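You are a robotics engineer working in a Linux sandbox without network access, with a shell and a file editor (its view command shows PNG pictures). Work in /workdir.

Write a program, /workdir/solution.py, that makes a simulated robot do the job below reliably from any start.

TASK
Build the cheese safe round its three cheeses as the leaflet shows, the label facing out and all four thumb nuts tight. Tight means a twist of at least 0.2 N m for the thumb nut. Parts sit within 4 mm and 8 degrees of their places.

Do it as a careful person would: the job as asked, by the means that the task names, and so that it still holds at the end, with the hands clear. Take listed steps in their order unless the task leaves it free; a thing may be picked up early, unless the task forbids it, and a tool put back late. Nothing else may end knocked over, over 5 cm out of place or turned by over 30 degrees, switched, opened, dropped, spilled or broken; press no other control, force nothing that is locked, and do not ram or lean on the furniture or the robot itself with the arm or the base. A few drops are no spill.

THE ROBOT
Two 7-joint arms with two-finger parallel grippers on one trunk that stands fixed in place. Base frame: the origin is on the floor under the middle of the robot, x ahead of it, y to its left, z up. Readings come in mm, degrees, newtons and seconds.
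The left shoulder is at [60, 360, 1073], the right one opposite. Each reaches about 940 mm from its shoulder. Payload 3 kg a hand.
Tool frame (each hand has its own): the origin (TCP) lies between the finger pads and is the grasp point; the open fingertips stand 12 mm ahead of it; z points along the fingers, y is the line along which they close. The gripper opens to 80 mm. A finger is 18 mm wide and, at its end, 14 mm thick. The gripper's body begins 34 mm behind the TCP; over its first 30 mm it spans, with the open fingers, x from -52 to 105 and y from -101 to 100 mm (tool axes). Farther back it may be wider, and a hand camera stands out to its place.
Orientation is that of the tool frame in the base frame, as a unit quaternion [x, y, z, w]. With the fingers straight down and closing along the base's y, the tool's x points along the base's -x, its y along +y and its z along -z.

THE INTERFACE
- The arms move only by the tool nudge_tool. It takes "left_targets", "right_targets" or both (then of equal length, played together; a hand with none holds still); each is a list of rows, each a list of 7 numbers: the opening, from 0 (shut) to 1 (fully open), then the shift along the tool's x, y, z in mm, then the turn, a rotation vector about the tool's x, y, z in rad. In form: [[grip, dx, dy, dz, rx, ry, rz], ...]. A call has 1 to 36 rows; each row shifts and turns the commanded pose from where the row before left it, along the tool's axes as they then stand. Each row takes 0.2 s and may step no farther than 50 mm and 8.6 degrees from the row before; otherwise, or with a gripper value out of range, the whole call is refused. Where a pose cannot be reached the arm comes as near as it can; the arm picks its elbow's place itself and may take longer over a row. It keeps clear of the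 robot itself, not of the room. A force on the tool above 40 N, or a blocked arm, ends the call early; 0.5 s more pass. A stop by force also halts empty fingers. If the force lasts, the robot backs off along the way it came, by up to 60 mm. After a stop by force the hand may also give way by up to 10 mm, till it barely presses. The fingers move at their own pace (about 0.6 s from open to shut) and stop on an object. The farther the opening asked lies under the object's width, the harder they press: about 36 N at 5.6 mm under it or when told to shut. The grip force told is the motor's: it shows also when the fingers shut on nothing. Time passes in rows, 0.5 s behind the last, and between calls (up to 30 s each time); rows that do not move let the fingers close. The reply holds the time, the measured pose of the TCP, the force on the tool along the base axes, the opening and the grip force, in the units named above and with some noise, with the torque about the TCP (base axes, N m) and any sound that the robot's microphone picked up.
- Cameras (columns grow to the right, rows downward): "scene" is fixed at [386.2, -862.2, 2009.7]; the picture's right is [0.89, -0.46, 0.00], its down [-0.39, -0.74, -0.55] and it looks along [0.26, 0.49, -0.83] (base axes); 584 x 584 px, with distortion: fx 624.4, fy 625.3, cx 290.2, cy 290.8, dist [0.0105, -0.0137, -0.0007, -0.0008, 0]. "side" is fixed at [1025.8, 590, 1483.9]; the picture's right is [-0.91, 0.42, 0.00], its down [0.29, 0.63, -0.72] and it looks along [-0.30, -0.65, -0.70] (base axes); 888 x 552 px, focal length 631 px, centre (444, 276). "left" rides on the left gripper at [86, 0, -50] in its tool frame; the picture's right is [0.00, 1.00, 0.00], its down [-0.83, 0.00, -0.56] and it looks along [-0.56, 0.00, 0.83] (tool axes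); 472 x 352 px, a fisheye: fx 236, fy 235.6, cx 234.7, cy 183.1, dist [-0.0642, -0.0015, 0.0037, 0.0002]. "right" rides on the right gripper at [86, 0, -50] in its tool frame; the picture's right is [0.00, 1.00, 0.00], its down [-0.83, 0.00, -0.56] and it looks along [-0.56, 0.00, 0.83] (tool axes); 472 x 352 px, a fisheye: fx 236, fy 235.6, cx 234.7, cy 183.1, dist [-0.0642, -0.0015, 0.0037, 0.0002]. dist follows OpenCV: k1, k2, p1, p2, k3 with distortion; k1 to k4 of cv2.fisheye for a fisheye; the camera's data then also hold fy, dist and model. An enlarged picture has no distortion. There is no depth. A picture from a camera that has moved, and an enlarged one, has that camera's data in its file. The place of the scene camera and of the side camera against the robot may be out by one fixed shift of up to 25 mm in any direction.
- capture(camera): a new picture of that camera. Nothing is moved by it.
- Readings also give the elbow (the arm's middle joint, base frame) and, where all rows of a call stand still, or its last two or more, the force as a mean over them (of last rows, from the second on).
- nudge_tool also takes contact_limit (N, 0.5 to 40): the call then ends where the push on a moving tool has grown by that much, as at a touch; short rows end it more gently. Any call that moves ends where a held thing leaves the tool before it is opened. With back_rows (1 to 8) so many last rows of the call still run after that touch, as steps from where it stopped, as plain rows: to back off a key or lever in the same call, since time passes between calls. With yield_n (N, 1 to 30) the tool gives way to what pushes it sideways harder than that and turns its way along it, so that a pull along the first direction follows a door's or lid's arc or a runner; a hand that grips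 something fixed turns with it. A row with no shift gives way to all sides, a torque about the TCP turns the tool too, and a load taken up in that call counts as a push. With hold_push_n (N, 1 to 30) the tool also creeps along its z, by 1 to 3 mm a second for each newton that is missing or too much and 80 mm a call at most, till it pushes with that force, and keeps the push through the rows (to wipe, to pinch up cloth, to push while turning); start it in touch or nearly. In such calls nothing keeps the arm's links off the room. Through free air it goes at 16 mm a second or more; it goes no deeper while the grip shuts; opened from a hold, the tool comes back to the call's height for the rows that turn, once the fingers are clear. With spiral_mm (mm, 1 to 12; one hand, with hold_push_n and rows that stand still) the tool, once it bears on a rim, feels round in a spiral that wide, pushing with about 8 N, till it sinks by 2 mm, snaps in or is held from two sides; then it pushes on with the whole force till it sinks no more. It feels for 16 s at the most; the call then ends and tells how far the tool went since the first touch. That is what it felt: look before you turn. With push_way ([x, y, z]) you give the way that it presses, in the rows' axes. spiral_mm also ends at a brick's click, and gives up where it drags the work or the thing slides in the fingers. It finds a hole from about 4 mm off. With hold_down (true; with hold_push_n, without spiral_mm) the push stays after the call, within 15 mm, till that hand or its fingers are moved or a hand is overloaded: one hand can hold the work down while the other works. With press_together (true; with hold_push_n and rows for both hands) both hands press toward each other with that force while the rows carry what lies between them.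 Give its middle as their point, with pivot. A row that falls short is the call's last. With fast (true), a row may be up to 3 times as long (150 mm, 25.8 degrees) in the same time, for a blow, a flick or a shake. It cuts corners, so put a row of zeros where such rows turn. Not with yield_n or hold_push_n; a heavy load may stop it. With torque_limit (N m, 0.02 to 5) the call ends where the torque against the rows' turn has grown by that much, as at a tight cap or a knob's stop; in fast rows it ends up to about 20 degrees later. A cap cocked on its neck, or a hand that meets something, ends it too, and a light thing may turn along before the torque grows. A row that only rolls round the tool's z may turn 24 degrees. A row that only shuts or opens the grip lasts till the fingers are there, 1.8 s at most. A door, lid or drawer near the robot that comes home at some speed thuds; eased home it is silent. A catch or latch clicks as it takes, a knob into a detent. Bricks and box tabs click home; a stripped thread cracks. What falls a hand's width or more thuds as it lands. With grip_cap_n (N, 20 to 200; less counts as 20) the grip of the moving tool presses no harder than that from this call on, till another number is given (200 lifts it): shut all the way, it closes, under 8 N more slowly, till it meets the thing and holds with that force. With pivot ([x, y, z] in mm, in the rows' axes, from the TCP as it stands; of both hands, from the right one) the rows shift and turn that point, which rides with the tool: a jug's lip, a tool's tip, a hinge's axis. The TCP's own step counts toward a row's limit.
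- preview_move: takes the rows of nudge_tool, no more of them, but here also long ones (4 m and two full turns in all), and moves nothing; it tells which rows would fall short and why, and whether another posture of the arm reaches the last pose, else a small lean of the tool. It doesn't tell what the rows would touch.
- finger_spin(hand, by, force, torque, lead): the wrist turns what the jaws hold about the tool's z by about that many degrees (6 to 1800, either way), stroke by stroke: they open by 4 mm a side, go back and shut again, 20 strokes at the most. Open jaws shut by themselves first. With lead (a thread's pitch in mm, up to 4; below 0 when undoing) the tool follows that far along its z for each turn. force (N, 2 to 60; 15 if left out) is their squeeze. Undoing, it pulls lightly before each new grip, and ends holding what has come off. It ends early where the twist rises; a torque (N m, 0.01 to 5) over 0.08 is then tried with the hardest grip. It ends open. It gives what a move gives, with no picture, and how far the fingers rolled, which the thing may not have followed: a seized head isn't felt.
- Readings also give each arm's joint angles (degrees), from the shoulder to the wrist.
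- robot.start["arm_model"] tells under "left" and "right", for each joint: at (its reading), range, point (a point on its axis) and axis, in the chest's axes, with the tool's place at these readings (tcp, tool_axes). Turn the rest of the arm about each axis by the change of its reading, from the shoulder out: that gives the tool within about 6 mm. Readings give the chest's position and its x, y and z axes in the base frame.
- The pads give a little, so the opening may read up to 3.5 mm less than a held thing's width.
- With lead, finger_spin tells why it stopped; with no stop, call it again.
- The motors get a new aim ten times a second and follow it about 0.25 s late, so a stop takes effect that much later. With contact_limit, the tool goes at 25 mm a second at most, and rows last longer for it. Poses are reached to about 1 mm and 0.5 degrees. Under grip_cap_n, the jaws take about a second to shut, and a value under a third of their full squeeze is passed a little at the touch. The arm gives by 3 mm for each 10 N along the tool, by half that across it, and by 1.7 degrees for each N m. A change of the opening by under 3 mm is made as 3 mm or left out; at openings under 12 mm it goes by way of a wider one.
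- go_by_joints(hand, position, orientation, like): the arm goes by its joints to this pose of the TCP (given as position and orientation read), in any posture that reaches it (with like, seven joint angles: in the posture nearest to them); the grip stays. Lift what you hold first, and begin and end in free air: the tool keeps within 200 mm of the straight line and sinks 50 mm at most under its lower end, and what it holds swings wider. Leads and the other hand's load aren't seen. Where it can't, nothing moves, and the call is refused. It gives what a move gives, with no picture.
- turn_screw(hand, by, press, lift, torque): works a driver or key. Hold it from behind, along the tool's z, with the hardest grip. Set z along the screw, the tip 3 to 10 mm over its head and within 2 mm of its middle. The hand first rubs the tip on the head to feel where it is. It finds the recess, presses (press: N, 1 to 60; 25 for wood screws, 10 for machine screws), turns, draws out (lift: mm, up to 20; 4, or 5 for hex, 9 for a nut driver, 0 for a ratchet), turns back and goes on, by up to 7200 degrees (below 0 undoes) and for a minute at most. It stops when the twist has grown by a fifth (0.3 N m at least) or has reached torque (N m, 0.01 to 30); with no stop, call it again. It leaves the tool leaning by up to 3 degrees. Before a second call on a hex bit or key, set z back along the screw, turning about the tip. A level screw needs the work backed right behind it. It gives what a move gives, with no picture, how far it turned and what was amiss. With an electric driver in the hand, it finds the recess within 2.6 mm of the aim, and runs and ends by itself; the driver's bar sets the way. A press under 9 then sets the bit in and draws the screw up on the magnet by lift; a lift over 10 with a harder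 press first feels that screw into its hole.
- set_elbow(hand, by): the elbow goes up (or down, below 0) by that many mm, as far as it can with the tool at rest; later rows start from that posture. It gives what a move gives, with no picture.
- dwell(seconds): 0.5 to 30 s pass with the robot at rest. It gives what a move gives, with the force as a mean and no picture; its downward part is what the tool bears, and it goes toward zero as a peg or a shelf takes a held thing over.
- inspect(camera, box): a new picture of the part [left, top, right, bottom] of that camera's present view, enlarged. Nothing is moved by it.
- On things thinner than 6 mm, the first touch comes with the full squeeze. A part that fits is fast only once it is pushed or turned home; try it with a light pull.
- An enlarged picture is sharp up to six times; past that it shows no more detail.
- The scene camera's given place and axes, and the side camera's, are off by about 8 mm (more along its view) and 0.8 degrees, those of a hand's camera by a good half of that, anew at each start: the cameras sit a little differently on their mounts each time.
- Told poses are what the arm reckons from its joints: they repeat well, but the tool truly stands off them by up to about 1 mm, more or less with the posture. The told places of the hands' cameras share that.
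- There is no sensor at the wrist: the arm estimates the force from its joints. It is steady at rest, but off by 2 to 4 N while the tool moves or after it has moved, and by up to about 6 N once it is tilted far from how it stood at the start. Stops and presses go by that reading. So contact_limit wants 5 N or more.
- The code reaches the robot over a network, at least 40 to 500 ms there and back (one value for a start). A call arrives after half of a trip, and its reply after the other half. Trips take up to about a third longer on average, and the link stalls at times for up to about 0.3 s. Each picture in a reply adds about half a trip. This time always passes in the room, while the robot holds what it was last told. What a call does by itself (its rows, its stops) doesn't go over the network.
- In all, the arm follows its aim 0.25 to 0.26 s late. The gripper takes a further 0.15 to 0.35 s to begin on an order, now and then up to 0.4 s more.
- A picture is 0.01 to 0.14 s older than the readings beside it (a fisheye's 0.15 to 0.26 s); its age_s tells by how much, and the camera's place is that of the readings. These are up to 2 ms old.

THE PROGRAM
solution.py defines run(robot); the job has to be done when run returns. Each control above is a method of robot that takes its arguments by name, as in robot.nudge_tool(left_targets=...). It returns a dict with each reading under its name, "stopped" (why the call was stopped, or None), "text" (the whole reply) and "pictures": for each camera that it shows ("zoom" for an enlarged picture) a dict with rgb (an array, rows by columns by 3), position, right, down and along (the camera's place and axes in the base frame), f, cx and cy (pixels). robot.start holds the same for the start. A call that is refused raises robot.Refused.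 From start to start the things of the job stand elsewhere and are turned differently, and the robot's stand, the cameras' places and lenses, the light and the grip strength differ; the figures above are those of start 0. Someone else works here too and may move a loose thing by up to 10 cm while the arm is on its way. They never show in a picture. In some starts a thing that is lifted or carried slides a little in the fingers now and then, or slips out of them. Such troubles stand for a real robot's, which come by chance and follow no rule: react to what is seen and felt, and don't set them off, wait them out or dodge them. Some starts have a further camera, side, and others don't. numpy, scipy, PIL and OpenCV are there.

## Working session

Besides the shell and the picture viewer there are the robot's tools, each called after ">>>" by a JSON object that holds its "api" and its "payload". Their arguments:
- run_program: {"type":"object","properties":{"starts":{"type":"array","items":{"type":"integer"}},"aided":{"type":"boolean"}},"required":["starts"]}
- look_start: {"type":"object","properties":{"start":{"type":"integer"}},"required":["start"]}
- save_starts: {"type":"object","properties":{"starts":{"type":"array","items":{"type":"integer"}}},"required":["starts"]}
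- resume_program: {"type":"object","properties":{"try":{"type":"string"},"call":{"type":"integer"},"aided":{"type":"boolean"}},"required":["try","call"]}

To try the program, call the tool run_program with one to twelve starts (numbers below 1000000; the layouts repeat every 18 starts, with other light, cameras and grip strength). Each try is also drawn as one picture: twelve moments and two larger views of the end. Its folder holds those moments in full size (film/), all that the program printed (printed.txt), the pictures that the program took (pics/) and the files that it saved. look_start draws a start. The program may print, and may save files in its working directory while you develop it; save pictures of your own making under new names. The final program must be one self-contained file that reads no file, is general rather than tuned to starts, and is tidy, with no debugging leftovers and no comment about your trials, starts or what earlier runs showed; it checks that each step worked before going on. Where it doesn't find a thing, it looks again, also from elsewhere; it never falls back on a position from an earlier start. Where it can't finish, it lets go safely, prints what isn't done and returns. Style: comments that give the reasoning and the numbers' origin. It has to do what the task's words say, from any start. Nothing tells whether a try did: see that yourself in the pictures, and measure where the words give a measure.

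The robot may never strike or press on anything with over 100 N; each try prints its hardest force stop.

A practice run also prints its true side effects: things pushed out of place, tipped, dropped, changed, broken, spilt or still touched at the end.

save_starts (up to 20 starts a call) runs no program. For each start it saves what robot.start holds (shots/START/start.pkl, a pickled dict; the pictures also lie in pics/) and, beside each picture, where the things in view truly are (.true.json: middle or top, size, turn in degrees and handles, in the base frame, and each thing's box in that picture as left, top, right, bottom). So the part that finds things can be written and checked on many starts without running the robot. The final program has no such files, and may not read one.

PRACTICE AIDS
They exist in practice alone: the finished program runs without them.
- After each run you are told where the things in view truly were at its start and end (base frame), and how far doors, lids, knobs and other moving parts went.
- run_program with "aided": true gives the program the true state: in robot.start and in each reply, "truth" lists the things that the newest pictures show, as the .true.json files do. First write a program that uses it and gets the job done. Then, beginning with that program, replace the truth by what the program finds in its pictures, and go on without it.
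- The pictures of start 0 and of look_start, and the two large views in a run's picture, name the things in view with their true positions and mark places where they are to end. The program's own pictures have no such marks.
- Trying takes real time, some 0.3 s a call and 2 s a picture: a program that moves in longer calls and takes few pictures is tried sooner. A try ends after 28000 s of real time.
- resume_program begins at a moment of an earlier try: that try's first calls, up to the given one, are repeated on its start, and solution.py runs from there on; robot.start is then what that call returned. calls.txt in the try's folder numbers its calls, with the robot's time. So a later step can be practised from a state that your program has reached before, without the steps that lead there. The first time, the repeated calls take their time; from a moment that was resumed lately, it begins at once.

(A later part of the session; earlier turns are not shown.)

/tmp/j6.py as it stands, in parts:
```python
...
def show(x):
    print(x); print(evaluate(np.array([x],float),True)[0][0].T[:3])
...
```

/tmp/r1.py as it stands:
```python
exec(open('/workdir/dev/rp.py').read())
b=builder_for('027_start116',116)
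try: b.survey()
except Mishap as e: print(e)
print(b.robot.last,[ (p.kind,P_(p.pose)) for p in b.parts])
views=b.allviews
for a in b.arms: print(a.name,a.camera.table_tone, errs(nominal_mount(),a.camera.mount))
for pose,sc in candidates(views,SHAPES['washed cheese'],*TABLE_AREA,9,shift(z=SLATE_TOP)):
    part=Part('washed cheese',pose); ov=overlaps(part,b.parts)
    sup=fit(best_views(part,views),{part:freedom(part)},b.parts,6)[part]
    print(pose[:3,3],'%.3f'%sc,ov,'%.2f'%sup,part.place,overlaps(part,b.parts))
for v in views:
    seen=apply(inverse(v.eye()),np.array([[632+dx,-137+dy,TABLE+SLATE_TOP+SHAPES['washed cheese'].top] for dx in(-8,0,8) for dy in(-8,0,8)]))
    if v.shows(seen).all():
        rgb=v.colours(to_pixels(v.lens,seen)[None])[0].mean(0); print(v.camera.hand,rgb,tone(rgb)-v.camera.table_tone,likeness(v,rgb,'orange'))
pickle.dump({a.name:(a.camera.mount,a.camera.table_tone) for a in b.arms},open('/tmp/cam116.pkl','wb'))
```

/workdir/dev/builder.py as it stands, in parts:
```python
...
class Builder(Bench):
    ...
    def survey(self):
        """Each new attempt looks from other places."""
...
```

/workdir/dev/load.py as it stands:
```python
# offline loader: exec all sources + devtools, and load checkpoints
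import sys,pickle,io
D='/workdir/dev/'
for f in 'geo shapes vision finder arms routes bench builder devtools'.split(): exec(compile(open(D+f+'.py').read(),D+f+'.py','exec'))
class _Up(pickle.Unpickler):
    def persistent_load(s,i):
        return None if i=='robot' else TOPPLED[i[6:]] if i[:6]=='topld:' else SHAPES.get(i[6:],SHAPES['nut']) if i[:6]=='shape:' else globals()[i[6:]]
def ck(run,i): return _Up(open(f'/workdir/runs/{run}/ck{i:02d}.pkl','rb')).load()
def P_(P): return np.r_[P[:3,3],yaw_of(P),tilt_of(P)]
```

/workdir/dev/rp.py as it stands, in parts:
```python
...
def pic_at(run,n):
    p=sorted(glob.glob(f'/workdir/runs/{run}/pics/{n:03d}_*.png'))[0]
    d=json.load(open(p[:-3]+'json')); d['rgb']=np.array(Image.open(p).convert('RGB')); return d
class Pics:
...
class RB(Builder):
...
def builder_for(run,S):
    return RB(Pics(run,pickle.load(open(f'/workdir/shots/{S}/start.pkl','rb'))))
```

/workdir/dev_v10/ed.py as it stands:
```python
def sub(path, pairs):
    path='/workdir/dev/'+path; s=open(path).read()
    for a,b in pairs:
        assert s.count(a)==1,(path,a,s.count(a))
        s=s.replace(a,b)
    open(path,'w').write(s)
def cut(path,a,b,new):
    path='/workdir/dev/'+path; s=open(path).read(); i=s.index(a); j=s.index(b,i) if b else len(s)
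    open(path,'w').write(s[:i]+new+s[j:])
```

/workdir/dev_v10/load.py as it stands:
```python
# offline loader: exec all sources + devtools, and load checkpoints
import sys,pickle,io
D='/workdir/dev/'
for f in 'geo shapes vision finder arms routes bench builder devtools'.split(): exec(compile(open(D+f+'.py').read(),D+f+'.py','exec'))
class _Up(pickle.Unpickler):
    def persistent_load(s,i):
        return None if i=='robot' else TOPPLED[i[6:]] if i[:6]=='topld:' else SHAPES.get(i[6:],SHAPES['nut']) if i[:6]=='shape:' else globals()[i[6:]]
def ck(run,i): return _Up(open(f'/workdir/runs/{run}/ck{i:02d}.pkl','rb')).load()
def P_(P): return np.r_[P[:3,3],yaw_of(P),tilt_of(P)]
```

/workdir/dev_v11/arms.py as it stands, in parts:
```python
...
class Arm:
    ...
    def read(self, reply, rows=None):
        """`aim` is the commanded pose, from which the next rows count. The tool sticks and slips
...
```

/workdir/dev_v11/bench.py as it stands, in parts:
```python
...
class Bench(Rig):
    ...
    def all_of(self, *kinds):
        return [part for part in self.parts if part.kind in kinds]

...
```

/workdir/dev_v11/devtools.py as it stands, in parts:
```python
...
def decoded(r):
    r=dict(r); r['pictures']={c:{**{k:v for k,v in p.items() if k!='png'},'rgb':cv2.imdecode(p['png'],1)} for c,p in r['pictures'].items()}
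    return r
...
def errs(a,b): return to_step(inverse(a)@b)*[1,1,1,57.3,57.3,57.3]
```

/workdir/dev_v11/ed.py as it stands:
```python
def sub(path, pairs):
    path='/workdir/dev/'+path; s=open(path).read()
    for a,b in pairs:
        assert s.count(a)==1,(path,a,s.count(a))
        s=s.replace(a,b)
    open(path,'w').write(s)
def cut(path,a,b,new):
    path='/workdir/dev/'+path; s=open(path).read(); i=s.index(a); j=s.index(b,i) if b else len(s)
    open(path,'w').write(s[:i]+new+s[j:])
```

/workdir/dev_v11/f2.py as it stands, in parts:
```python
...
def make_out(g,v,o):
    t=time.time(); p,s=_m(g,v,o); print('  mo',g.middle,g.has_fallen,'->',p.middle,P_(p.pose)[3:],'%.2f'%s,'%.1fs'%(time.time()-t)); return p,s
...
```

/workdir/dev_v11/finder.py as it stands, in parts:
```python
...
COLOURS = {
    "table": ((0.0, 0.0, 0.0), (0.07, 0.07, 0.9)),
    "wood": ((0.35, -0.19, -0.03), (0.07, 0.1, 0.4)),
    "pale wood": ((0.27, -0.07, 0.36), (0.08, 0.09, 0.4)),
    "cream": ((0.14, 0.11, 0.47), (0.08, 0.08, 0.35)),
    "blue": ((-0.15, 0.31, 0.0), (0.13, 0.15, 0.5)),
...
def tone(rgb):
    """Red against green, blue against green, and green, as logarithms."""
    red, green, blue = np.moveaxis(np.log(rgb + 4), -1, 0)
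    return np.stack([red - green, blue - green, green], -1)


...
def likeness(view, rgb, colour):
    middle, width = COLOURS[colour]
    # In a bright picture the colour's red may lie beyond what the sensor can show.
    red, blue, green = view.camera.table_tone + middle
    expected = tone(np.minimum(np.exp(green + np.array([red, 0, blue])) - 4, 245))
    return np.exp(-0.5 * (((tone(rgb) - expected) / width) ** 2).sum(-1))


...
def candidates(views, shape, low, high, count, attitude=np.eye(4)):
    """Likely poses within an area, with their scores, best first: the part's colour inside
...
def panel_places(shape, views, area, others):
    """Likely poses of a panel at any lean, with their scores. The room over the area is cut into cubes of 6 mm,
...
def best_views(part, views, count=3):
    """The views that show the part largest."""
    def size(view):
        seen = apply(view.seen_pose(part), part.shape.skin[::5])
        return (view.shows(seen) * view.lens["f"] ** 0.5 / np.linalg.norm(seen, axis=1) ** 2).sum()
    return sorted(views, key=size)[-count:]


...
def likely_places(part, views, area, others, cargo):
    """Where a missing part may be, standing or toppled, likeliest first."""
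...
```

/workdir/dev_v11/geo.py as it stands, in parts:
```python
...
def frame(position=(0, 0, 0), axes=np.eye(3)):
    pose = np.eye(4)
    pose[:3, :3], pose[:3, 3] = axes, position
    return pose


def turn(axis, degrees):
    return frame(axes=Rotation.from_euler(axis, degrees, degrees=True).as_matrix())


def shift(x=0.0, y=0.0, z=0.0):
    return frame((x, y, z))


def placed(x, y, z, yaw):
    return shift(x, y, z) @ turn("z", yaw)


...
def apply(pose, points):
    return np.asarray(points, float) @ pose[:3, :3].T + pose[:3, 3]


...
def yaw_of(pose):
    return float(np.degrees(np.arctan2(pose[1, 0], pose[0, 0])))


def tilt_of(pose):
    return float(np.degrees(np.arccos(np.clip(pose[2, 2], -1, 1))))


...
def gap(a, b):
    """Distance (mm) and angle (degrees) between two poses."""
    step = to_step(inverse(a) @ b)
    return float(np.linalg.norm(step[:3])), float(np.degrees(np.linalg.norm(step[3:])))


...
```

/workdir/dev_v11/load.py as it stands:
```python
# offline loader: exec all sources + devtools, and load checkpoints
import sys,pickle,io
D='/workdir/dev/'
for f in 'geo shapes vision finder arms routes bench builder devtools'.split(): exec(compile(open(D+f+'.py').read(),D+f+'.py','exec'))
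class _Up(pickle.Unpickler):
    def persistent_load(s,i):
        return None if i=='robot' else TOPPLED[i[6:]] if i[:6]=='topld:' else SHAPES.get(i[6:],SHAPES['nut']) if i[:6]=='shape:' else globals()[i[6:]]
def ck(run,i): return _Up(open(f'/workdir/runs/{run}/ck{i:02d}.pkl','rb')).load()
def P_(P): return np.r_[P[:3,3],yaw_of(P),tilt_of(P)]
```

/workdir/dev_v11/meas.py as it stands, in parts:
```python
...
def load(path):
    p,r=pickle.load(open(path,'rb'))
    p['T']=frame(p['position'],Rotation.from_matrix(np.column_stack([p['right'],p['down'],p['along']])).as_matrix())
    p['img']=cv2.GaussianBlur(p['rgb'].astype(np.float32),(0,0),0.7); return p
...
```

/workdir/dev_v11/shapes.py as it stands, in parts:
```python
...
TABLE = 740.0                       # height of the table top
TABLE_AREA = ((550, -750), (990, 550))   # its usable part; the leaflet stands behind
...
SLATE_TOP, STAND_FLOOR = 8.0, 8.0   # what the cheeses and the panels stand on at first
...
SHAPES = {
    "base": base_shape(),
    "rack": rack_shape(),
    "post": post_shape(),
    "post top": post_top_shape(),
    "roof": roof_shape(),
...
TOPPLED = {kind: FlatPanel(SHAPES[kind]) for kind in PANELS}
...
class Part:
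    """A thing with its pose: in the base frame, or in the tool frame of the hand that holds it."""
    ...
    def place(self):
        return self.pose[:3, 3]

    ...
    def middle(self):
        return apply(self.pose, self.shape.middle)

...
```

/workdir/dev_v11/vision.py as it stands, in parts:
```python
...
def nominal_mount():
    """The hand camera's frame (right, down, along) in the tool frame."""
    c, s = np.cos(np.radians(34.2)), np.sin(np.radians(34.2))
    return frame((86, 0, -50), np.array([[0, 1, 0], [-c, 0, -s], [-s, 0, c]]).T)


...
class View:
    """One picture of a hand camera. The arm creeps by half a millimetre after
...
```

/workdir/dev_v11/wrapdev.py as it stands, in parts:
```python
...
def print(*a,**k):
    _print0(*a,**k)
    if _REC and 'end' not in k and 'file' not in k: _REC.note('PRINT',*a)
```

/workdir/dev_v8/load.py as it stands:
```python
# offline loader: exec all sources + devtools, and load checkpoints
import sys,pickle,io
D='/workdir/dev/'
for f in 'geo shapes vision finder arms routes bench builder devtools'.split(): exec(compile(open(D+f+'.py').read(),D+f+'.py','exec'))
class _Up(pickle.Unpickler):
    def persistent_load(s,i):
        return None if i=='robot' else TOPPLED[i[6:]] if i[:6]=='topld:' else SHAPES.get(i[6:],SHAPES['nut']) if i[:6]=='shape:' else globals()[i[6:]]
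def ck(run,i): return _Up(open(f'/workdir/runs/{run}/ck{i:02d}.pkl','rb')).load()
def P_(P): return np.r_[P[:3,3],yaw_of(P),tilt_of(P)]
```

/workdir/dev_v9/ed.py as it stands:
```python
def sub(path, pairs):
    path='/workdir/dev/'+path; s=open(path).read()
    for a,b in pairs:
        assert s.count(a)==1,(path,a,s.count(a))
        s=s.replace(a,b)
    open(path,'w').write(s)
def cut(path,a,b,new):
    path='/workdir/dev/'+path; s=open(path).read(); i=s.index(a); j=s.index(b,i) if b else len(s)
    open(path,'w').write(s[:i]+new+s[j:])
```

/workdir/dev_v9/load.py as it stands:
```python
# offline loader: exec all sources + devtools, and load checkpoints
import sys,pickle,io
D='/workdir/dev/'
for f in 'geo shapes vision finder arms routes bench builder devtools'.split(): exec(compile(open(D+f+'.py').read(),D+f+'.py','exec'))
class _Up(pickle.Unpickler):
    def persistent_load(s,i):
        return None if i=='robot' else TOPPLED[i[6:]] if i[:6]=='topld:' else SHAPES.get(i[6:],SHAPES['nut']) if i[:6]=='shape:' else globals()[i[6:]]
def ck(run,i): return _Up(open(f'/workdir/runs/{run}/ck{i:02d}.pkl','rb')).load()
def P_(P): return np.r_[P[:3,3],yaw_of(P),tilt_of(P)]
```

View /tmp/a.png

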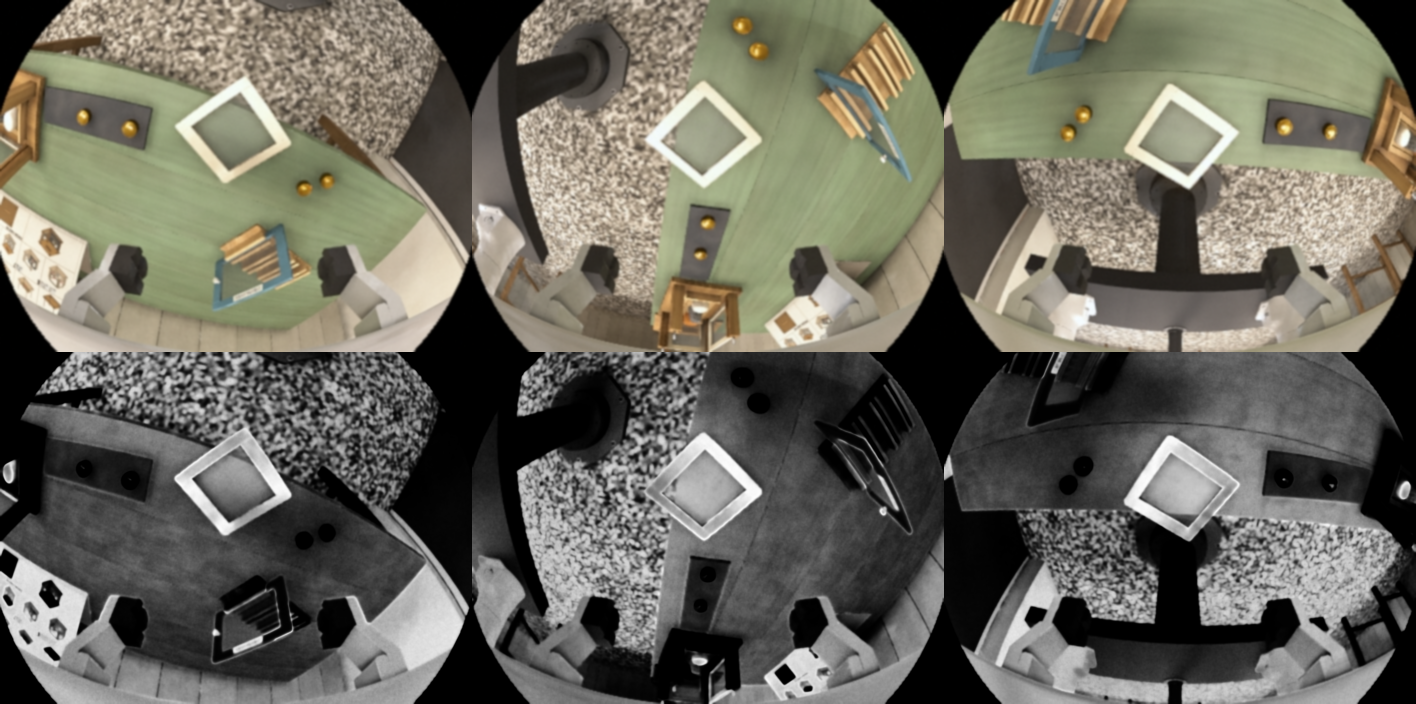

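```bash
cd /workdir && cat > /tmp/r3.py <<'EOF'
exec(open('/workdir/dev/rp.py').read())
run='027_start116'
b=builder_for(run,116)
for k in range(7):
    try: b.survey(); print('ok',k,b.robot.last); break
    except Mishap as e: print(e,b.robot.last)
for a in b.arms: print(a.name,a.camera.table_tone, errs(nominal_mount(),a.camera.mount))
pickle.dump({a.name:(a.camera.mount,a.camera.table_tone) for a in b.arms},open('/tmp/cam116b.pkl','wb'))
print([(p.kind,P_(p.pose)[:4]) for p in b.parts])
EOF
python3 /tmp/r3.py; sed -n 411,531p dev/builder.py
```

```text
a washed cheese is not to be seen 025_zoom
a washed cheese is not to be seen 053_zoom
a washed cheese is not to be seen 078_zoom
a washed cheese is not to be seen 105_zoom
a washed cheese is not to be seen 129_zoom
a washed cheese is not to be seen 156_zoom
ok 6 181_zoom
left [-0.05 -0.29  5.05] [ 1.45  4.6   2.29  0.29 -0.14 -0.18]
right [-0.04 -0.33  4.96] [ 5.14 -1.1   0.61  0.08 -0.07  0.38]
[('base', array([827.06, -98.53, 739.97, -70.75])), ('roof', array([ 819.1 , -385.63,  740.03,  -86.4 ])), ('rack', array([ 654.85, -430.3 ,  740.08,   90.01])), ('slate', array([ 636.45, -212.31,  739.81,   93.59])), ('goat cheese', array([ 636.76, -212.26,  748.13,  -86.41])), ('ashed cheese', array([ 641.22, -287.37,  748.35,  -86.41])), ('washed cheese', array([ 632.02, -137.21,  748.07,  -86.41])), ('post', array([672.8 , 324.25, 739.97, 152.82])), ('post', array([625.99, 241.75, 740.16,  12.22])), ('post', array([650.13, 107.36, 739.88, -83.69])), ('post', array([631.74, 183.43, 740.08,  65.06])), ('nut', array([641.72, -49.72, 740.15,  -0.  ])), ('nut', array([591.05, -20.89, 740.09,  -0.  ])), ('nut', array([595.53,  91.47, 740.11,  -0.  ])), ('nut', array([633.98,  42.1 , 739.85,  -0.  ])), ('labelled panel', array([790.42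, 139.3 , 747.82, 155.97])), ('long panel', array([852.39, 282.06, 747.97, 156.15])), ('short panel', array([811.07, 186.89, 747.87, 156.03])), ('short panel', array([831.73, 234.47, 747.92, 156.09])), ('stand', array([790.43, 139.3 , 739.82, 155.97])), ('stand', array([852.39, 282.06, 739.97, 156.15])), ('stand', array([811.08, 186.89, 739.87, 156.03])), ('stand', array([831.74, 234.48, 739.92, 156.09]))]
            raise Mishap("the base isn't where it was")

    def surroundings(self, part, movable=()):
        """Points of what is in a flat part's way, apart from the movable things, and of what it lies on."""
        (level, half), top = part.footprint(), apply(part.pose, part.shape.hull)[:, 2].max()
        obstacles, props = [np.zeros((0, 3))], [np.zeros((0, 3))]
        for other in self.in_room():
            points = apply(other.pose, other.shape.skin)
            outside = (np.abs(apply(inverse(level), points)[:, :2]) - half).max(1)
            is_low = points[:, 2] < top + 3
            bears = is_low & (other is not part) & (outside[is_low] < -3).any()
            props.append(points[bears])
            if other not in movable:
                obstacles.append(points[(outside > 8) & ~bears])
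        return np.vstack(obstacles), np.vstack(props)

    def plan_drag(self, part, goal_cost, movable):
        """The arm, grip and moves that bring a flat part nearest to its goal.
        Shut fingers find room where open ones don't, but can't turn the part."""
        overhang, widest = (75, 180) if part.kind in PANELS else (0, 30)
        obstacles, best, least = self.surroundings(part, movable)[0], None, np.inf
        for shut, turns in (False, np.arange(-widest, widest + 1, 10)), (True, np.zeros(1)):
            plan = slide_planner(part, obstacles, overhang, turns, goal_cost)
            for grips, arm in product(pressing_grips(part, shut), self.arms):
                grip = self.best_grip(arm, part, handy(arm, part, grips))
                moves = grip and plan(arm, grip)
                if moves and len(moves) > 1:
                    cost = (cost_after(moves, part, goal_cost) + 10 * (len(moves) + grip.drawback)
                            + 300 * arm.misses_at(raised(part.pose @ grip.pose, 30)))
                    if cost < least:
                        best, least = (arm, grip, moves), cost
        if best is None:
            raise Failure(f"the {part.kind} can be neither taken nor slid where it is")
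        return best

    def clear_way(self, part, goal_cost):
        """Plan a drag, and move the nuts out of its way, each once at most. Returns the plan."""
        body, nuts = lattice(part.shape.low, part.shape.high, 12), self.loose("nut")
        while True:
            movable = [nut for nut in nuts if self.way_to_take([nut], nut_grips())]
            plan = self.plan_drag(part, goal_cost, movable)
            swept = np.vstack([apply(move @ part.pose, body) for move in plan[2]])
            room = room_map(swept, ROOM)
            choice = self.way_to_take([nut for nut in movable if room(nut.place) < 30], nut_grips())
            if not choice:
                return plan
            arm, nut, _ = choice
            nuts.remove(nut)
            self.take_posture(arm)
            if self.take(*choice):
                self.lift(arm, 15)
                self.put_down(arm, self.free_spot(arm, swept))

    def drag(self, part, goal_cost):
        """The pads grip wood better than the table does, so a flat part follows fingertips that press on it."""
        arm, grip, moves = self.clear_way(part, goal_cost)
        tool = part.pose @ grip.pose
        self.take_posture(arm)
        self.travel(arm, arm.within_reach(raised(tool, 30)), grip.opening)
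        self.lost.append(part)
        if not self.feel(arm, raised(tool, 3), step=4.0):
            self.feel(arm, raised(tool, -14), step=1.0)
        hold = inverse(arm.pose) @ part.pose
        self.play({arm: arm.rows([move @ arm.aim for move in moves], 15, 5)},
                  hold_push_n=15 if part is self.base else 12, push_way=(-arm.aim[2, :3]).tolist())
        part.pose = arm.pose @ hold
        self.play({arm: arm.rows([arm.within_reach(raised(arm.aim, 40))], 20)})
        self.take_stock()

    def way_to_take(self, parts, grips):
        """An arm, one of the parts and its grips, or None. What lies on the base
        or has toppled comes first, as it may be in the way."""
        def makeshifts(parts):
            for part in parts:
                yield min(((arm, part, handy(arm, part, makeshift_grips(part))) for arm in self.arms),
                          key=lambda choice: self.rate_grips(*choice)[0])

        parts = list(filter(self.on_base, parts)) or parts
        parts = sorted(parts, key=lambda part: np.linalg.norm(part.place - self.base.place))
        standing = [part for part in parts if not part.has_fallen]
        choices = chain(makeshifts(part for part in parts if part.has_fallen),
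                        product((self.right, self.left), standing, [grips]), makeshifts(standing))
        return next((choice for choice in choices if self.best_grip(*choice)), None)

    def halfway_spot(self, arm, kind, grips):
        """Where to put the held part down on its way. One of the kind that is wanted must offer the right
        hand one of these grips there; a post that has to lie must be easy to stand up."""
        def suits(pose):
            there = Part(part.kind, pose, shape=part.shape)
            if tilt_of(pose) < 45:
                return part.kind != kind or self.best_grip(self.right, there, grips)
            return not raisers or any(self.best_grip(each, there, handy(each, there, raisers)) for each in self.arms)

        part = arm.held
        raisers = [grip for grip in post_makeshifts(part) if grip.drawback < 8] if part.kind == "post" else []
        return self.free_spot(arm, suits=suits)

    def fetch(self, kind, grips):
        """Get a part of this kind into the right hand, and clear of what bore it. The left hand
        passes on, over the table, what lies too far; what has toppled is stood up first."""
        for _ in range(8):
            for arm in self.arms:
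                if arm.held and (arm is self.left or arm.held.kind != kind or arm.grip.is_makeshift):
                    self.put_down(arm, self.halfway_spot(arm, kind, grips))
            if self.right.held:
                return self.right.held
            choice = self.way_to_take(self.loose(kind), grips)
            if choice:
                arm, part, _ = choice
                self.take_posture(arm)
                if self.take(*choice):
                    if self.on_base(part):
                        self.withdraw(arm)
                    self.lift(arm, 24 if kind == "post" else 15)    # over the nuts, and the slate
            elif flat := [part for part in self.loose(kind)
                          if kind in ("roof", "rack") or part.shape is TOPPLED["post"]]:
                self.drag(flat[0], reach_goal(self.right, grips, self.cloud(flat)))
            else:
                raise Failure(f"no {kind} can be taken where it is")
        raise Failure(f"no {kind} came to hand")
```

```bash
cd /workdir && cat > /tmp/r4.py <<'EOF'
exec(open('/workdir/dev/rp.py').read())
run='027_start116'
b=builder_for(run,116)
for a in b.arms: a.camera.mount,a.camera.table_tone=pickle.load(open('/tmp/cam116b.pkl','rb'))[a.name]
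def V(n,h): return View(pic_at(run,n),getattr(b,h).camera,80.0)
S=SHAPES['short panel']
others=[Part('slate',placed(636.45,-212.3,TABLE,93.6)),Part('nut',placed(629,170,TABLE,0)),Part('nut',placed(600,200,TABLE,0)),Part('base',placed(674,-457,TABLE,-94))]
part=Part('short panel',placed(589,26,TABLE,148)@shift(z=3)@turn('x',90)@frame(-S.middle),shape=TOPPLED['short panel'])
for name,views,area in [('a',[V(n,'left') for n in(689,691,693)],(part.middle[:2]-170,part.middle[:2]+170)),
     ('b',[V(718,'left'),V(719,'right'),V(722,'left'),V(723,'right'),V(725,'left'),V(726,'right'),V(728,'left'),V(729,'right')],TABLE_AREA),
     ('c',[V(n,'left') for n in(744,746,748)],(part.middle[:2]-170,part.middle[:2]+170)),
     ('d',[V(770,'left'),V(771,'right'),V(774,'left'),V(775,'right'),V(777,'left'),V(778,'right'),V(780,'left'),V(781,'right')],TABLE_AREA)]:
    print(name)
    for pose,sc in panel_places(S,views,area,others):
        g=Part('short panel',pose,shape=TOPPLED['short panel'])
        f,sup=make_out(g,best_views(g,views),others,[])
        print(' ',apply(pose,S.middle),'yaw %.0f tilt %.0f'%(yaw_of(pose),tilt_of(pose)),'%.2f'%sc,'->',f.middle,'tilt %.0f sup %.2f'%(tilt_of(f.pose),sup))
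    for g in islice(likely_places(part,views,area,others,[]),3): print('   likely',g.middle,'tilt %.0f'%tilt_of(g.pose))
EOF
python3 /tmp/r4.py
```

```text
a
  [588.77  27.14 755.78] yaw -31 tilt 82 0.21 -> [587.35  27.75 745.53] tilt 90 sup 0.85
  [587.17  37.44 766.49] yaw -35 tilt 64 0.18 -> [587.51  34.9  781.42] tilt 65 sup 0.31
  [624.18  91.67 784.6 ] yaw 20 tilt 38 0.11 -> [624.62  86.97 790.73] tilt 38 sup 0.12
  [607.13  20.48 773.19] yaw -125 tilt 54 0.13 -> [603.76  24.49 790.52] tilt 54 sup 0.18
  [603.01  54.2  754.58] yaw 147 tilt 100 0.11 -> [600.14  49.71 757.18] tilt 102 sup 0.23
  [569.48  23.05 817.79] yaw -69 tilt 34 0.11 -> [562.7   21.87 817.75] tilt 36 sup 0.25
   likely [419.79 -12.5  801.43] tilt 0
   likely [437.28 -69.51 801.58] tilt 0
   likely [ 484.13 -122.81  801.6 ] tilt 0
b
  [ 993.97 -313.1   795.66] yaw 95 tilt 9 0.16 -> [ 992.37 -313.52  801.83] tilt 11 sup 0.36
  [ 991.16 -524.    788.36] yaw -103 tilt 102 0.26 -> [ 990.79 -523.99  787.16] tilt 101 sup 0.40
  [ 987.05 -326.47  802.82] yaw -108 tilt 4 0.16 -> [ 991.08 -327.23  800.57] tilt 1 sup 0.27
  [ 947.84 -487.66  815.45] yaw -137 tilt 57 0.24 -> [ 948.56 -485.58  818.85] tilt 55 sup 0.28
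  [ 976.85 -519.86  797.08] yaw -98 tilt 98 0.24 -> [ 980.12 -522.25  794.77] tilt 99 sup 0.40
  [599.85  34.45 777.07] yaw -31 tilt 53 0.14 -> [602.45  33.44 788.29] tilt 52 sup 0.30
   likely [ 664.71 -552.42  821.43] tilt 0
   likely [ 745.2  -438.17  821.52] tilt 0
   likely [ 739.7  -506.81  821.61] tilt 0
c
  [585.17  31.78 762.39] yaw -33 tilt 75 0.19 -> [587.27  30.68 766.88] tilt 78 sup 0.37
  [585.82  37.27 768.63] yaw -35 tilt 65 0.18 -> [587.91  34.46 781.09] tilt 64 sup 0.33
  [624.32  91.46 785.21] yaw 20 tilt 38 0.10 -> [625.91  88.7  786.88] tilt 36 sup 0.14
  [570.89  14.81 789.06] yaw -117 tilt 79 0.09 -> [577.93  17.12 763.02] tilt 80 sup 0.28
  [604.86  22.61 770.81] yaw -125 tilt 59 0.13 -> [600.56  25.98 785.6 ] tilt 62 sup 0.19
  [613.55  15.38 763.34] yaw -37 tilt 70 0.11 -> [611.28  18.1  760.11] tilt 90 sup 0.22
   likely [414.62 -15.85 801.78] tilt 0
   likely [ 479.65 -120.47  801.36] tilt 0
   likely [448.28 -65.35 801.15] tilt 0
d
  [ 986.3  -316.28  802.99] yaw -81 tilt 10 0.17 -> [ 988.07 -320.48  802.06] tilt 6 sup 0.27
  [ 992.62 -472.39  787.78] yaw -155 tilt 61 0.19 -> [ 993.89 -476.44  787.32] tilt 110 sup 0.38
  [600.24  41.15 776.02] yaw -33 tilt 40 0.14 -> [601.12  41.99 795.12] tilt 43 sup 0.28
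  [595.43  26.81 757.25] yaw -122 tilt 84 0.17 -> [588.61  26.55 754.11] tilt 81 sup 0.49
  [ 993.68 -413.97  776.15] yaw -21 tilt 70 0.15 -> [ 998.78 -418.14  778.26] tilt 81 sup 0.39
  [ 962.1  -325.54  823.29] yaw -107 tilt 3 0.15 -> [ 966.49 -323.1   802.28] tilt 3 sup 0.20
   likely [ 664.12 -552.49  821.29] tilt 0
   likely [ 664.15 -552.52  821.28] tilt 0
   likely [ 739.31 -503.47  821.62] tilt 0
```

```bash
cd /workdir && cp -r dev dev_v11b && cat > /tmp/e.py <<'EOF'
exec(open('dev/ed.py').read())
sub('finder.py',[('''    middle, width = COLOURS[colour]
    # In a bright picture the colour's red may lie beyond what the sensor can show.
    red, blue, green = view.camera.table_tone + middle
    expected = tone(np.minimum(np.exp(green + np.array([red, 0, blue])) - 4, 245))
    return np.exp(-0.5 * (((tone(rgb) - expected) / width) ** 2).sum(-1))
''','''    """From 0 to 1. The sensor shows no more than about 248 in each channel, so a colour pales where it is bright: each
    pixel is compared with the colour at its own brightness, which its blue tells where its green is at that limit."""
    middle, width = COLOURS[colour]
    red, blue, green = view.camera.table_tone + middle
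    tones = tone(rgb)
    brightness = tones[..., 2] + np.where(rgb[..., 1] > 240, np.maximum(tones[..., 1] - blue, 0), 0)
    expected = tone(np.minimum(np.exp(brightness[..., None] + (red, 0, blue)) - 4, 248))
    expected[..., 2] = min(green, np.log(248 + 4))
    return np.exp(-0.5 * (((tones - expected) / width) ** 2).sum(-1))
''')])
EOF
python3 /tmp/e.py && python3 /tmp/r4.py && python3 /tmp/r1.py | tail -18; ls runs/*/record.pkl | wc -l
```

```text
a
  [588.38  27.41 746.91] yaw -32 tilt 90 0.60 -> [587.45  27.91 745.28] tilt 89 sup 0.82
  [587.92  27.15 747.34] yaw -122 tilt 88 0.57 -> [587.44  27.91 745.28] tilt 89 sup 0.81
  [583.18  21.67 753.13] yaw 148 tilt 71 0.42 -> [584.47  25.68 764.45] tilt 70 sup 0.36
  [502.23  85.54 765.47] yaw -122 tilt 73 0.18 -> [501.01  84.94 765.05] tilt 84 sup 0.39
  [673.83 -27.43 765.89] yaw 59 tilt 70 0.16 -> [673.27 -26.86 764.22] tilt 90 sup 0.23
  [549.38 -27.53 787.94] yaw -170 tilt 33 0.19 -> [547.69 -22.49 797.85] tilt 33 sup 0.35
   likely [587.43  27.9  745.28] tilt 90
   likely [471.87 -82.6  801.22] tilt 0
   likely [ 485.15 -109.32  801.76] tilt 0
b
  [586.93  26.85 747.54] yaw 149 tilt 89 0.54 -> [587.32  27.49 745.52] tilt 91 sup 0.93
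  [587.12  22.07 760.1 ] yaw 148 tilt 73 0.42 -> [584.69  25.27 761.08] tilt 91 sup 0.42
  [590.03  26.55 761.54] yaw -31 tilt 74 0.43 -> [586.12  27.57 756.62] tilt 78 sup 0.53
  [ 997.98 -317.98  796.96] yaw 96 tilt 12 0.19 -> [1001.08 -314.17  807.12] tilt 13 sup 0.24
  [ 991.64 -325.59  795.93] yaw -106 tilt 3 0.20 -> [ 992.07 -327.24  798.8 ] tilt 0 sup 0.26
  [ 989.37 -523.94  789.47] yaw 81 tilt 79 0.28 -> [ 985.59 -522.43  790.61] tilt 80 sup 0.42
   likely [587.32  27.5  745.51] tilt 91
   likely [ 664.75 -552.39  821.46] tilt 0
   likely [ 745.2  -438.14  821.51] tilt 0
c
  [588.41  27.54 746.89] yaw -32 tilt 89 0.60 -> [587.45  28.14 745.31] tilt 89 sup 0.85
  [587.87  27.53 746.89] yaw -122 tilt 89 0.58 -> [587.47  28.18 745.26] tilt 89 sup 0.85
  [582.77  21.4  753.39] yaw 149 tilt 70 0.41 -> [584.31  25.79 765.09] tilt 70 sup 0.34
  [582.48  59.89 802.22] yaw 13 tilt 8 0.21 -> [583.69  58.71 801.1 ] tilt 8 sup 0.24
  [550.26 -28.24 788.41] yaw -170 tilt 32 0.19 -> [547.63 -22.72 798.57] tilt 33 sup 0.33
  [502.41  86.53 763.02] yaw -123 tilt 76 0.18 -> [500.61  85.07 763.87] tilt 84 sup 0.38
   likely [587.4   28.04 745.25] tilt 89
   likely [473.11 -91.14 801.25] tilt 0
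   likely [ 481.25 -123.4   801.74] tilt 0
d
  [588.03  26.43 742.98] yaw 149 tilt 89 0.44 -> [587.68  27.43 745.01] tilt 91 sup 0.92
  [ 741.35 -445.39  828.35] yaw -96 tilt 3 0.32 -> [ 743.19 -443.27  826.34] tilt 2 sup 0.56
  [588.24  23.48 745.37] yaw -122 tilt 92 0.43 -> [587.43  27.07 745.09] tilt 90 sup 0.92
  [585.41   6.79 784.83] yaw 150 tilt 41 0.19 -> [584.46   5.55 797.43] tilt 40 sup 0.25
  [588.25  24.24 745.32] yaw -30 tilt 90 0.44 -> [587.65  27.38 745.07] tilt 89 sup 0.93
  [ 993.71 -330.12  801.37] yaw -91 tilt 23 0.19 -> [ 996.44 -330.38  817.53] tilt 23 sup 0.29
   likely [587.69  27.42 745.02] tilt 89
   likely [ 745.55 -440.94  806.03] tilt 1
   likely [ 664.13 -552.52  821.28] tilt 0
025_zoom [('base', array([826.75, -98.05, 740.1 , -70.68,   0.1 ])), ('roof', array([ 819.15, -385.54,  739.91,  -86.33,    0.03])), ('rack', array([ 654.72, -430.33,  739.99,   90.01,    0.03])), ('slate', array([ 635.94, -211.53,  739.85,   93.79,    0.1 ])), ('goat cheese', array([ 636.58, -212.11,  748.14,  -86.21,    0.  ])), ('ashed cheese', array([ 640.53, -286.78,  748.14,  -86.21,    0.  ])), ('washed cheese', array([ 631.84, -137.4 ,  747.94,  -86.21,    0.  ])), ('post', array([631.  , 184.6 , 740.06,  70.74,   0.06])), ('post', array([625.46, 241.1 , 739.95,  13.17,   0.13])), ('post', array([649.37, 108.05, 739.86, -82.2 ,   0.11])), ('post', array([672.23, 325.12, 739.97, 153.37,   0.03])), ('nut', array([640.97, -49.43, 740.1 ,   0.  ,   0.  ])), ('nut', array([590.74, -20.6 , 740.09,   0.  ,   0.  ])), ('nut', array([632.54,  42.21, 740.15,  -0.  ,   0.  ])), ('nut', array([595.35,  91.84, 740.03,  -0.  ,   0.  ])), ('labelled panel', array([788.49, 140.43, 747.88, 156.18,   0.07])), ('long panel', array([851.6 , 282.31, 747.57, 156.19,   0.02])), ('short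 panel', array([809.53, 187.73, 747.78, 156.18,   0.04])), ('short panel', array([830.57, 235.02, 747.68, 156.19,   0.02])), ('stand', array([788.48, 140.43, 739.88, 156.18,   0.07])), ('stand', array([851.61, 282.32, 739.57, 156.19,   0.02])), ('stand', array([809.52, 187.73, 739.78, 156.18,   0.04])), ('stand', array([830.56, 235.02, 739.68, 156.19,   0.02]))]
left [-0.05 -0.28  5.09] [ 1.54  4.34  2.54  0.26 -0.14 -0.22]
right [-0.04 -0.33  5.04] [ 5.   -0.94  0.76  0.12 -0.06  0.33]
[ 636. -212.  748.] 0.329 True 0.55 [ 638.72 -214.04  747.59] True
[ 632. -138.  748.] 0.163 True 0.00 [ 632. -138.  748.] True
[ 902. -140.  748.] 0.015 False 0.30 [ 898.45 -136.51  747.91] False
[ 894. -114.  748.] 0.009 False 0.25 [ 898.87 -110.17  748.02] False
[ 872. -142.  748.] 0.006 False 0.26 [ 865.6  -138.04  748.  ] False
[ 840. -112.  748.] 0.005 False 0.22 [ 840.22 -102.68  748.01] False
[ 846. -138.  748.] 0.004 False 0.27 [ 853.78 -142.48  748.05] False
[ 868. -112.  748.] 0.003 False 0.20 [ 868.27 -118.55  747.92] False
left [243.87 174.71  92.61] [ 0.38 -0.33  0.1 ] 0.8198701365901696
right [248.87 170.15  86.04] [ 0.41 -0.33  0.12] 0.8685779258129823
left [253.94 199.97 120.05] [ 0.29 -0.21  0.23] 0.3964387047671018
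left [219.92 171.56 103.72] [ 0.3  -0.2   0.08] 0.13001095050703812
right [248.87 198.67 118.1 ] [ 0.26 -0.18  0.27] 0.25967633961634007
right [246.05 182.8  102.04] [ 0.33 -0.24  0.19] 0.5295066752149248
96
```

```bash
cd /workdir && cat > /tmp/e.py <<'EOF'
exec(open('dev/ed.py').read())
sub('finder.py',[('''    brightness = tones[..., 2] + np.where(rgb[..., 1] > 240, np.maximum(tones[..., 1] - blue, 0), 0)
    expected = tone(np.minimum(np.exp(brightness[..., None] + (red, 0, blue)) - 4, 248))
    expected[..., 2] = min(green, np.log(248 + 4))
''','''    tones[..., 2] += (rgb[..., 1] > 240) * np.maximum(tones[..., 1] - blue, 0)
    expected = tone(np.minimum(np.exp(tones[..., 2:] + (red, 0, blue)) - 4, 248))
    expected[..., 2] = green
''')])
EOF
python3 /tmp/e.py && (python3 /tmp/r4.py | grep -A2 "^[abcd]$" & python3 /tmp/r1.py | tail -14; wait); ls -d runs/*/record.pkl | cut -d/ -f2 | cut -d_ -f1 | uniq -c; grep -n "likeness(" dev/{vision,finder,bench,builder,routes}.py
```

```text
right [-0.04 -0.33  5.04] [ 5.   -0.94  0.75  0.12 -0.06  0.33]
[ 632. -138.  748.] 0.163 True 0.00 [ 632. -138.  748.] True
[ 902. -140.  748.] 0.015 False 0.31 [ 898.84 -136.62  747.87] False
[ 894. -114.  748.] 0.009 False 0.26 [ 898.9  -110.43  748.02] False
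[ 872. -142.  748.] 0.006 False 0.29 [ 865.11 -137.86  748.06] False
[ 840. -112.  748.] 0.005 False 0.21 [ 840.36 -103.18  747.98] False
[ 846. -138.  748.] 0.005 False 0.27 [ 853.76 -142.47  748.05] False
[ 868. -112.  748.] 0.003 False 0.21 [ 868.34 -118.31  747.94] False
left [243.86 174.69  92.59] [ 0.38 -0.33  0.1 ] 0.8199007257875293
right [248.83 170.09  85.98] [ 0.41 -0.33  0.12] 0.8689313865534286
left [253.92 199.92 120.  ] [ 0.29 -0.21  0.23] 0.3974396328022066
left [220.04 171.71 103.86] [ 0.3  -0.2   0.08] 0.13057165996522227
right [248.86 198.65 118.08] [ 0.26 -0.18  0.27] 0.26000967668248626
right [246.1  182.85 102.08] [ 0.33 -0.24  0.19] 0.5289740073653137
a
  [588.63  27.62 746.98] yaw -32 tilt 89 0.57 -> [587.44  27.9  745.28] tilt 90 sup 0.81
  [588.25  27.27 746.84] yaw -122 tilt 88 0.54 -> [587.45  27.91 745.23] tilt 90 sup 0.82
--
b
  [587.01  26.99 747.74] yaw 149 tilt 89 0.51 -> [587.32  27.49 745.52] tilt 91 sup 0.93
  [586.9   21.82 759.14] yaw 148 tilt 73 0.38 -> [583.34  22.68 755.22] tilt 75 sup 0.46
--
c
  [588.43  27.57 746.73] yaw -32 tilt 89 0.56 -> [587.46  28.19 745.29] tilt 89 sup 0.84
  [587.81  27.45 747.11] yaw -122 tilt 89 0.54 -> [587.47  28.16 745.3 ] tilt 89 sup 0.85
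--
d
  [588.32  25.32 743.54] yaw 149 tilt 89 0.39 -> [587.47  27.14 745.08] tilt 90 sup 0.93
  [ 741.42 -445.37  828.41] yaw -96 tilt 2 0.31 -> [ 743.27 -443.23  826.09] tilt 2 sup 0.57
     12 007
      2 008
      1 009
      1 010
      6 011
      3 012
      6 013
      3 014
      5 015
      1 016
      6 017
      7 018
      3 019
      1 020
      1 021
     12 023
     12 024
     12 025
      2 026
dev/finder.py:37:def likeness(view, rgb, colour):
dev/finder.py:75:            self.colour += weight * np.sqrt(likeness(view, rgb, colour))
dev/finder.py:144:        self.maps = {view: cv2.GaussianBlur(np.sqrt(likeness(view, view.rgb, shape.colour)), (0, 0), 1.5)
```

>>> {"api": "save_starts", "payload": {"starts": [107,108,109,110,111,112,113,114,115,117,118]}}

```text
shots/107: start.pkl, pics/000_scene.true.json, pics/000_right.true.json, pics/000_left.true.json, pics/000_side.true.json
shots/108: start.pkl, pics/000_scene.true.json, pics/000_right.true.json, pics/000_left.true.json, pics/000_side.true.json
shots/109: start.pkl, pics/000_scene.true.json, pics/000_right.true.json, pics/000_left.true.json, pics/000_side.true.json
shots/110: start.pkl, pics/000_scene.true.json, pics/000_right.true.json, pics/000_left.true.json, pics/000_side.true.json
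shots/111: start.pkl, pics/000_scene.true.json, pics/000_right.true.json, pics/000_left.true.json, pics/000_side.true.json
shots/112: start.pkl, pics/000_scene.true.json, pics/000_right.true.json, pics/000_left.true.json, pics/000_side.true.json
shots/113: start.pkl, pics/000_scene.true.json, pics/000_right.true.json, pics/000_left.true.json, pics/000_side.true.json
shots/114: start.pkl, pics/000_scene.true.json, pics/000_right.true.json, pics/000_left.true.json, pics/000_side.true.json
shots/115: start.pkl, pics/000_scene.true.json, pics/000_right.true.json, pics/000_left.true.json, pics/000_side.true.json
shots/117: start.pkl, pics/000_scene.true.json, pics/000_right.true.json, pics/000_left.true.json, pics/000_side.true.json
shots/118: start.pkl, pics/000_scene.true.json, pics/000_right.true.json, pics/000_left.true.json, pics/000_side.true.json
```

```bash
cd /workdir && cat > dev/rg.py <<'EOF'
# regression of the colour test: survey with the new one, and candidate scores old/new
exec(open('/workdir/dev/rp.py').read())
new_likeness=likeness
def old_likeness(view, rgb, colour):
    middle, width = COLOURS[colour]
    red, blue, green = view.camera.table_tone + middle
    expected = tone(np.minimum(np.exp(green + np.array([red, 0, blue])) - 4, 245))
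    return np.exp(-0.5 * (((tone(rgb) - expected) / width) ** 2).sum(-1))
def start_of(run):
    d='/workdir/runs/'+run
    if os.path.exists(d+'/record.pkl'): return decoded(pickle.load(open(d+'/record.pkl','rb'))[2])
    return pickle.load(open(f"/workdir/shots/{run.split('start')[1]}/start.pkl",'rb'))
for run in sys.argv[1:]:
    likeness=new_likeness
    b=RB(Pics(run,start_of(run)))
    try: b.survey()
    except Exception as e: print(run,'EXC',repr(e),flush=True); continue
    diff=''
    try:
        old=ck(run,1)
        for p in b.parts:
            q=min(old.all_of(p.kind),key=lambda q:np.linalg.norm(q.place-p.place)); d=gap(p.pose,q.pose)
            if d[0]>1 or d[1]>1.5 and not p.shape.is_round: diff+=f' {p.kind}{np.round(d,1)}'
    except FileNotFoundError: diff=' (no ck)'
    out=[]
    bright=max(a.camera.table_tone[2] for a in b.arms)
    if bright>4.85:
      for kind,foot in [('base',0),('roof',0),('rack',0),('goat cheese',SLATE_TOP),('washed cheese',SLATE_TOP),('post',0),('nut',0)]:
        r=[]
        for likeness in old_likeness,new_likeness:
            c=candidates(b.allviews,SHAPES[kind],*TABLE_AREA,len(b.all_of(kind))+3,shift(z=foot))
            t=[max([s for p,s in c if np.linalg.norm(p[:2,3]-q.place[:2])<9]+[0]) for q in b.all_of(kind)]
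            f=max([s for p,s in c if all(np.linalg.norm(p[:2,3]-q.place[:2])>=9 for q in b.all_of(kind))]+[0])
            r.append('%.0f/%.0f'%(100*min(t),100*f))
        out.append(kind[:4]+' '+'>'.join(r))
    print(run,'%.2f'%bright,len(b.parts),diff,'|',' '.join(out),flush=True)
EOF
R=$(ls runs | grep -E '^(023|024|025|027)_'); A=$(echo "$R" | awk 'NR%2'); B=$(echo "$R" | awk 'NR%2==0')
export OMP_NUM_THREADS=1 OPENBLAS_NUM_THREADS=1
(timeout 560 python3 dev/rg.py $A > /tmp/ga.txt 2>&1 &) ; timeout 560 python3 dev/rg.py $B > /tmp/gb.txt 2>&1; sleep 8; sort /tmp/ga.txt /tmp/gb.txt
```

```text
023_start71 4.98 23  | base 27/11>27/11 roof 34/22>34/22 rack 29/8>35/10 goat 50/6>54/7 wash 20/3>29/2 post 23/7>23/7 nut 18/6>18/6
023_start72 4.74 23  | 
023_start73 4.95 23  base[4.  0.2] roof[300.1  12.9] rack[1.4 0.2] goat cheese[1.5 0.3] post[1.2 0.1] post[1.  0.8] nut[1.2 0. ] nut[1.5 0. ] nut[2.6 0. ] long panel[5.3 0.3] short panel[1.8 0.3] short panel[3.5 0.3] stand[5.3 0.3] stand[1.7 0.3] stand[3.5 0.3] | base 27/11>27/11 roof 0/34>0/34 rack 38/10>39/10 goat 44/2>50/2 wash 29/2>31/2 post 25/7>25/7 nut 28/5>28/5
023_start74 4.83 23  | 
023_start75 4.67 23  | 
023_start76 5.06 23  | base 27/11>27/11 roof 32/22>32/22 rack 26/10>35/10 goat 47/4>48/2 wash 20/2>27/2 post 26/6>26/6 nut 25/4>25/4
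023_start77 4.97 23  | base 29/12>29/12 roof 35/24>35/24 rack 41/10>41/10 goat 45/5>49/6 wash 27/2>30/3 post 30/9>30/9 nut 35/6>35/6
023_start78 4.81 23  | 
023_start79 4.77 23  | 
023_start80 4.91 23  | base 25/11>25/11 roof 34/20>34/20 rack 35/11>35/11 goat 44/3>44/4 wash 19/2>21/2 post 29/6>29/6 nut 26/6>26/6
023_start81 4.86 23  | base 25/11>25/11 roof 34/21>34/21 rack 39/11>39/11 goat 53/4>53/4 wash 25/2>25/2 post 25/9>25/9 nut 31/5>31/5
023_start82 4.74 23  | 
024_start83 4.73 23  | 
024_start84 4.56 23  | 
024_start85 4.86 23  | base 26/11>26/11 roof 34/23>34/23 rack 40/10>40/11 goat 45/4>52/6 wash 23/2>25/2 post 22/6>22/6 nut 31/6>31/6
024_start86 4.81 23  | 
024_start87 4.73 23  | 
024_start88 4.86 23  | base 30/13>30/13 roof 40/25>40/25 rack 36/12>37/12 goat 51/4>53/5 wash 30/2>32/2 post 24/8>24/8 nut 33/6>33/6
024_start89 5.12 23  | base 25/11>25/11 roof 32/21>32/21 rack 37/10>38/10 goat 41/3>44/1 wash 10/0>22/1 post 24/5>24/5 nut 18/5>18/5
024_start90 4.57 23  | 
024_start91 4.73 23  | 
024_start92 4.83 23  | 
024_start93 4.91 23  | base 25/11>25/11 roof 32/22>32/22 rack 42/12>42/12 goat 43/2>49/3 wash 23/1>25/1 post 28/6>28/6 nut 36/6>36/6
024_start94 4.89 23  | base 27/12>27/12 roof 34/22>34/22 rack 43/13>43/13 goat 50/8>51/8 wash 24/3>25/3 post 29/7>29/7 nut 28/6>28/6
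025_start100 4.82 23  | 
025_start101 4.79 23  | 
025_start102 4.97 23  | base 25/11>25/11 roof 36/20>36/20 rack 42/11>42/11 goat 51/4>52/3 wash 26/2>28/2 post 20/8>20/8 nut 36/6>36/6
025_start103 4.84 23  | 
025_start104 4.88 23  | base 26/12>26/12 roof 35/21>35/21 rack 40/11>40/11 goat 46/3>52/4 wash 22/2>24/2 post 24/6>24/6 nut 31/5>31/5
025_start105 4.85 23  | base 24/12>24/12 roof 34/20>34/20 rack 41/14>41/14 goat 47/2>49/3 wash 28/3>28/3 post 23/6>23/6 nut 29/6>29/6
025_start106 4.69 23  | 
025_start95 4.84 23  | 
025_start96 5.00 23  | base 27/11>27/11 roof 33/22>33/22 rack 31/12>36/10 goat 34/2>48/3 wash 21/2>29/1 post 24/8>24/8 nut 19/6>19/6
025_start97 4.80 23  | 
025_start98 4.82 23  | 
025_start99 4.81 23  | 
027_start107 4.87 23  (no ck) | base 27/11>27/11 roof 35/22>35/22 rack 41/12>41/12 goat 49/5>53/7 wash 25/2>26/2 post 23/6>23/6 nut 17/5>17/5
027_start108 4.97 23  (no ck) | base 29/12>29/12 roof 34/25>34/25 rack 42/12>43/13 goat 45/4>54/6 wash 18/2>28/2 post 17/7>17/7 nut 28/5>30/5
027_start109 4.96 23  (no ck) | base 28/11>28/11 roof 33/24>33/24 rack 43/13>43/13 goat 41/4>47/4 wash 27/2>28/2 post 22/8>21/8 nut 26/5>26/5
027_start110 4.77 23  (no ck) | 
027_start111 4.73 23  (no ck) | 
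027_start112 4.98 23  (no ck) | base 25/9>25/9 roof 25/20>25/20 rack 30/10>33/9 goat 40/1>46/1 wash 15/2>18/1 post 26/7>26/7 nut 29/5>29/5
027_start114 4.80 23  (no ck) | 
027_start116 5.09 23  (no ck) | base 28/12>28/12 roof 38/23>38/23 rack 29/11>33/12 goat 42/2>54/5 wash 0/2>16/1 post 17/6>17/6 nut 19/5>20/5
027_start118 4.94 23  (no ck) | base 27/11>27/11 roof 34/21>34/21 rack 43/11>43/11 goat 45/4>51/5 wash 26/3>29/2 post 25/8>25/8 nut 25/5>25/5
```

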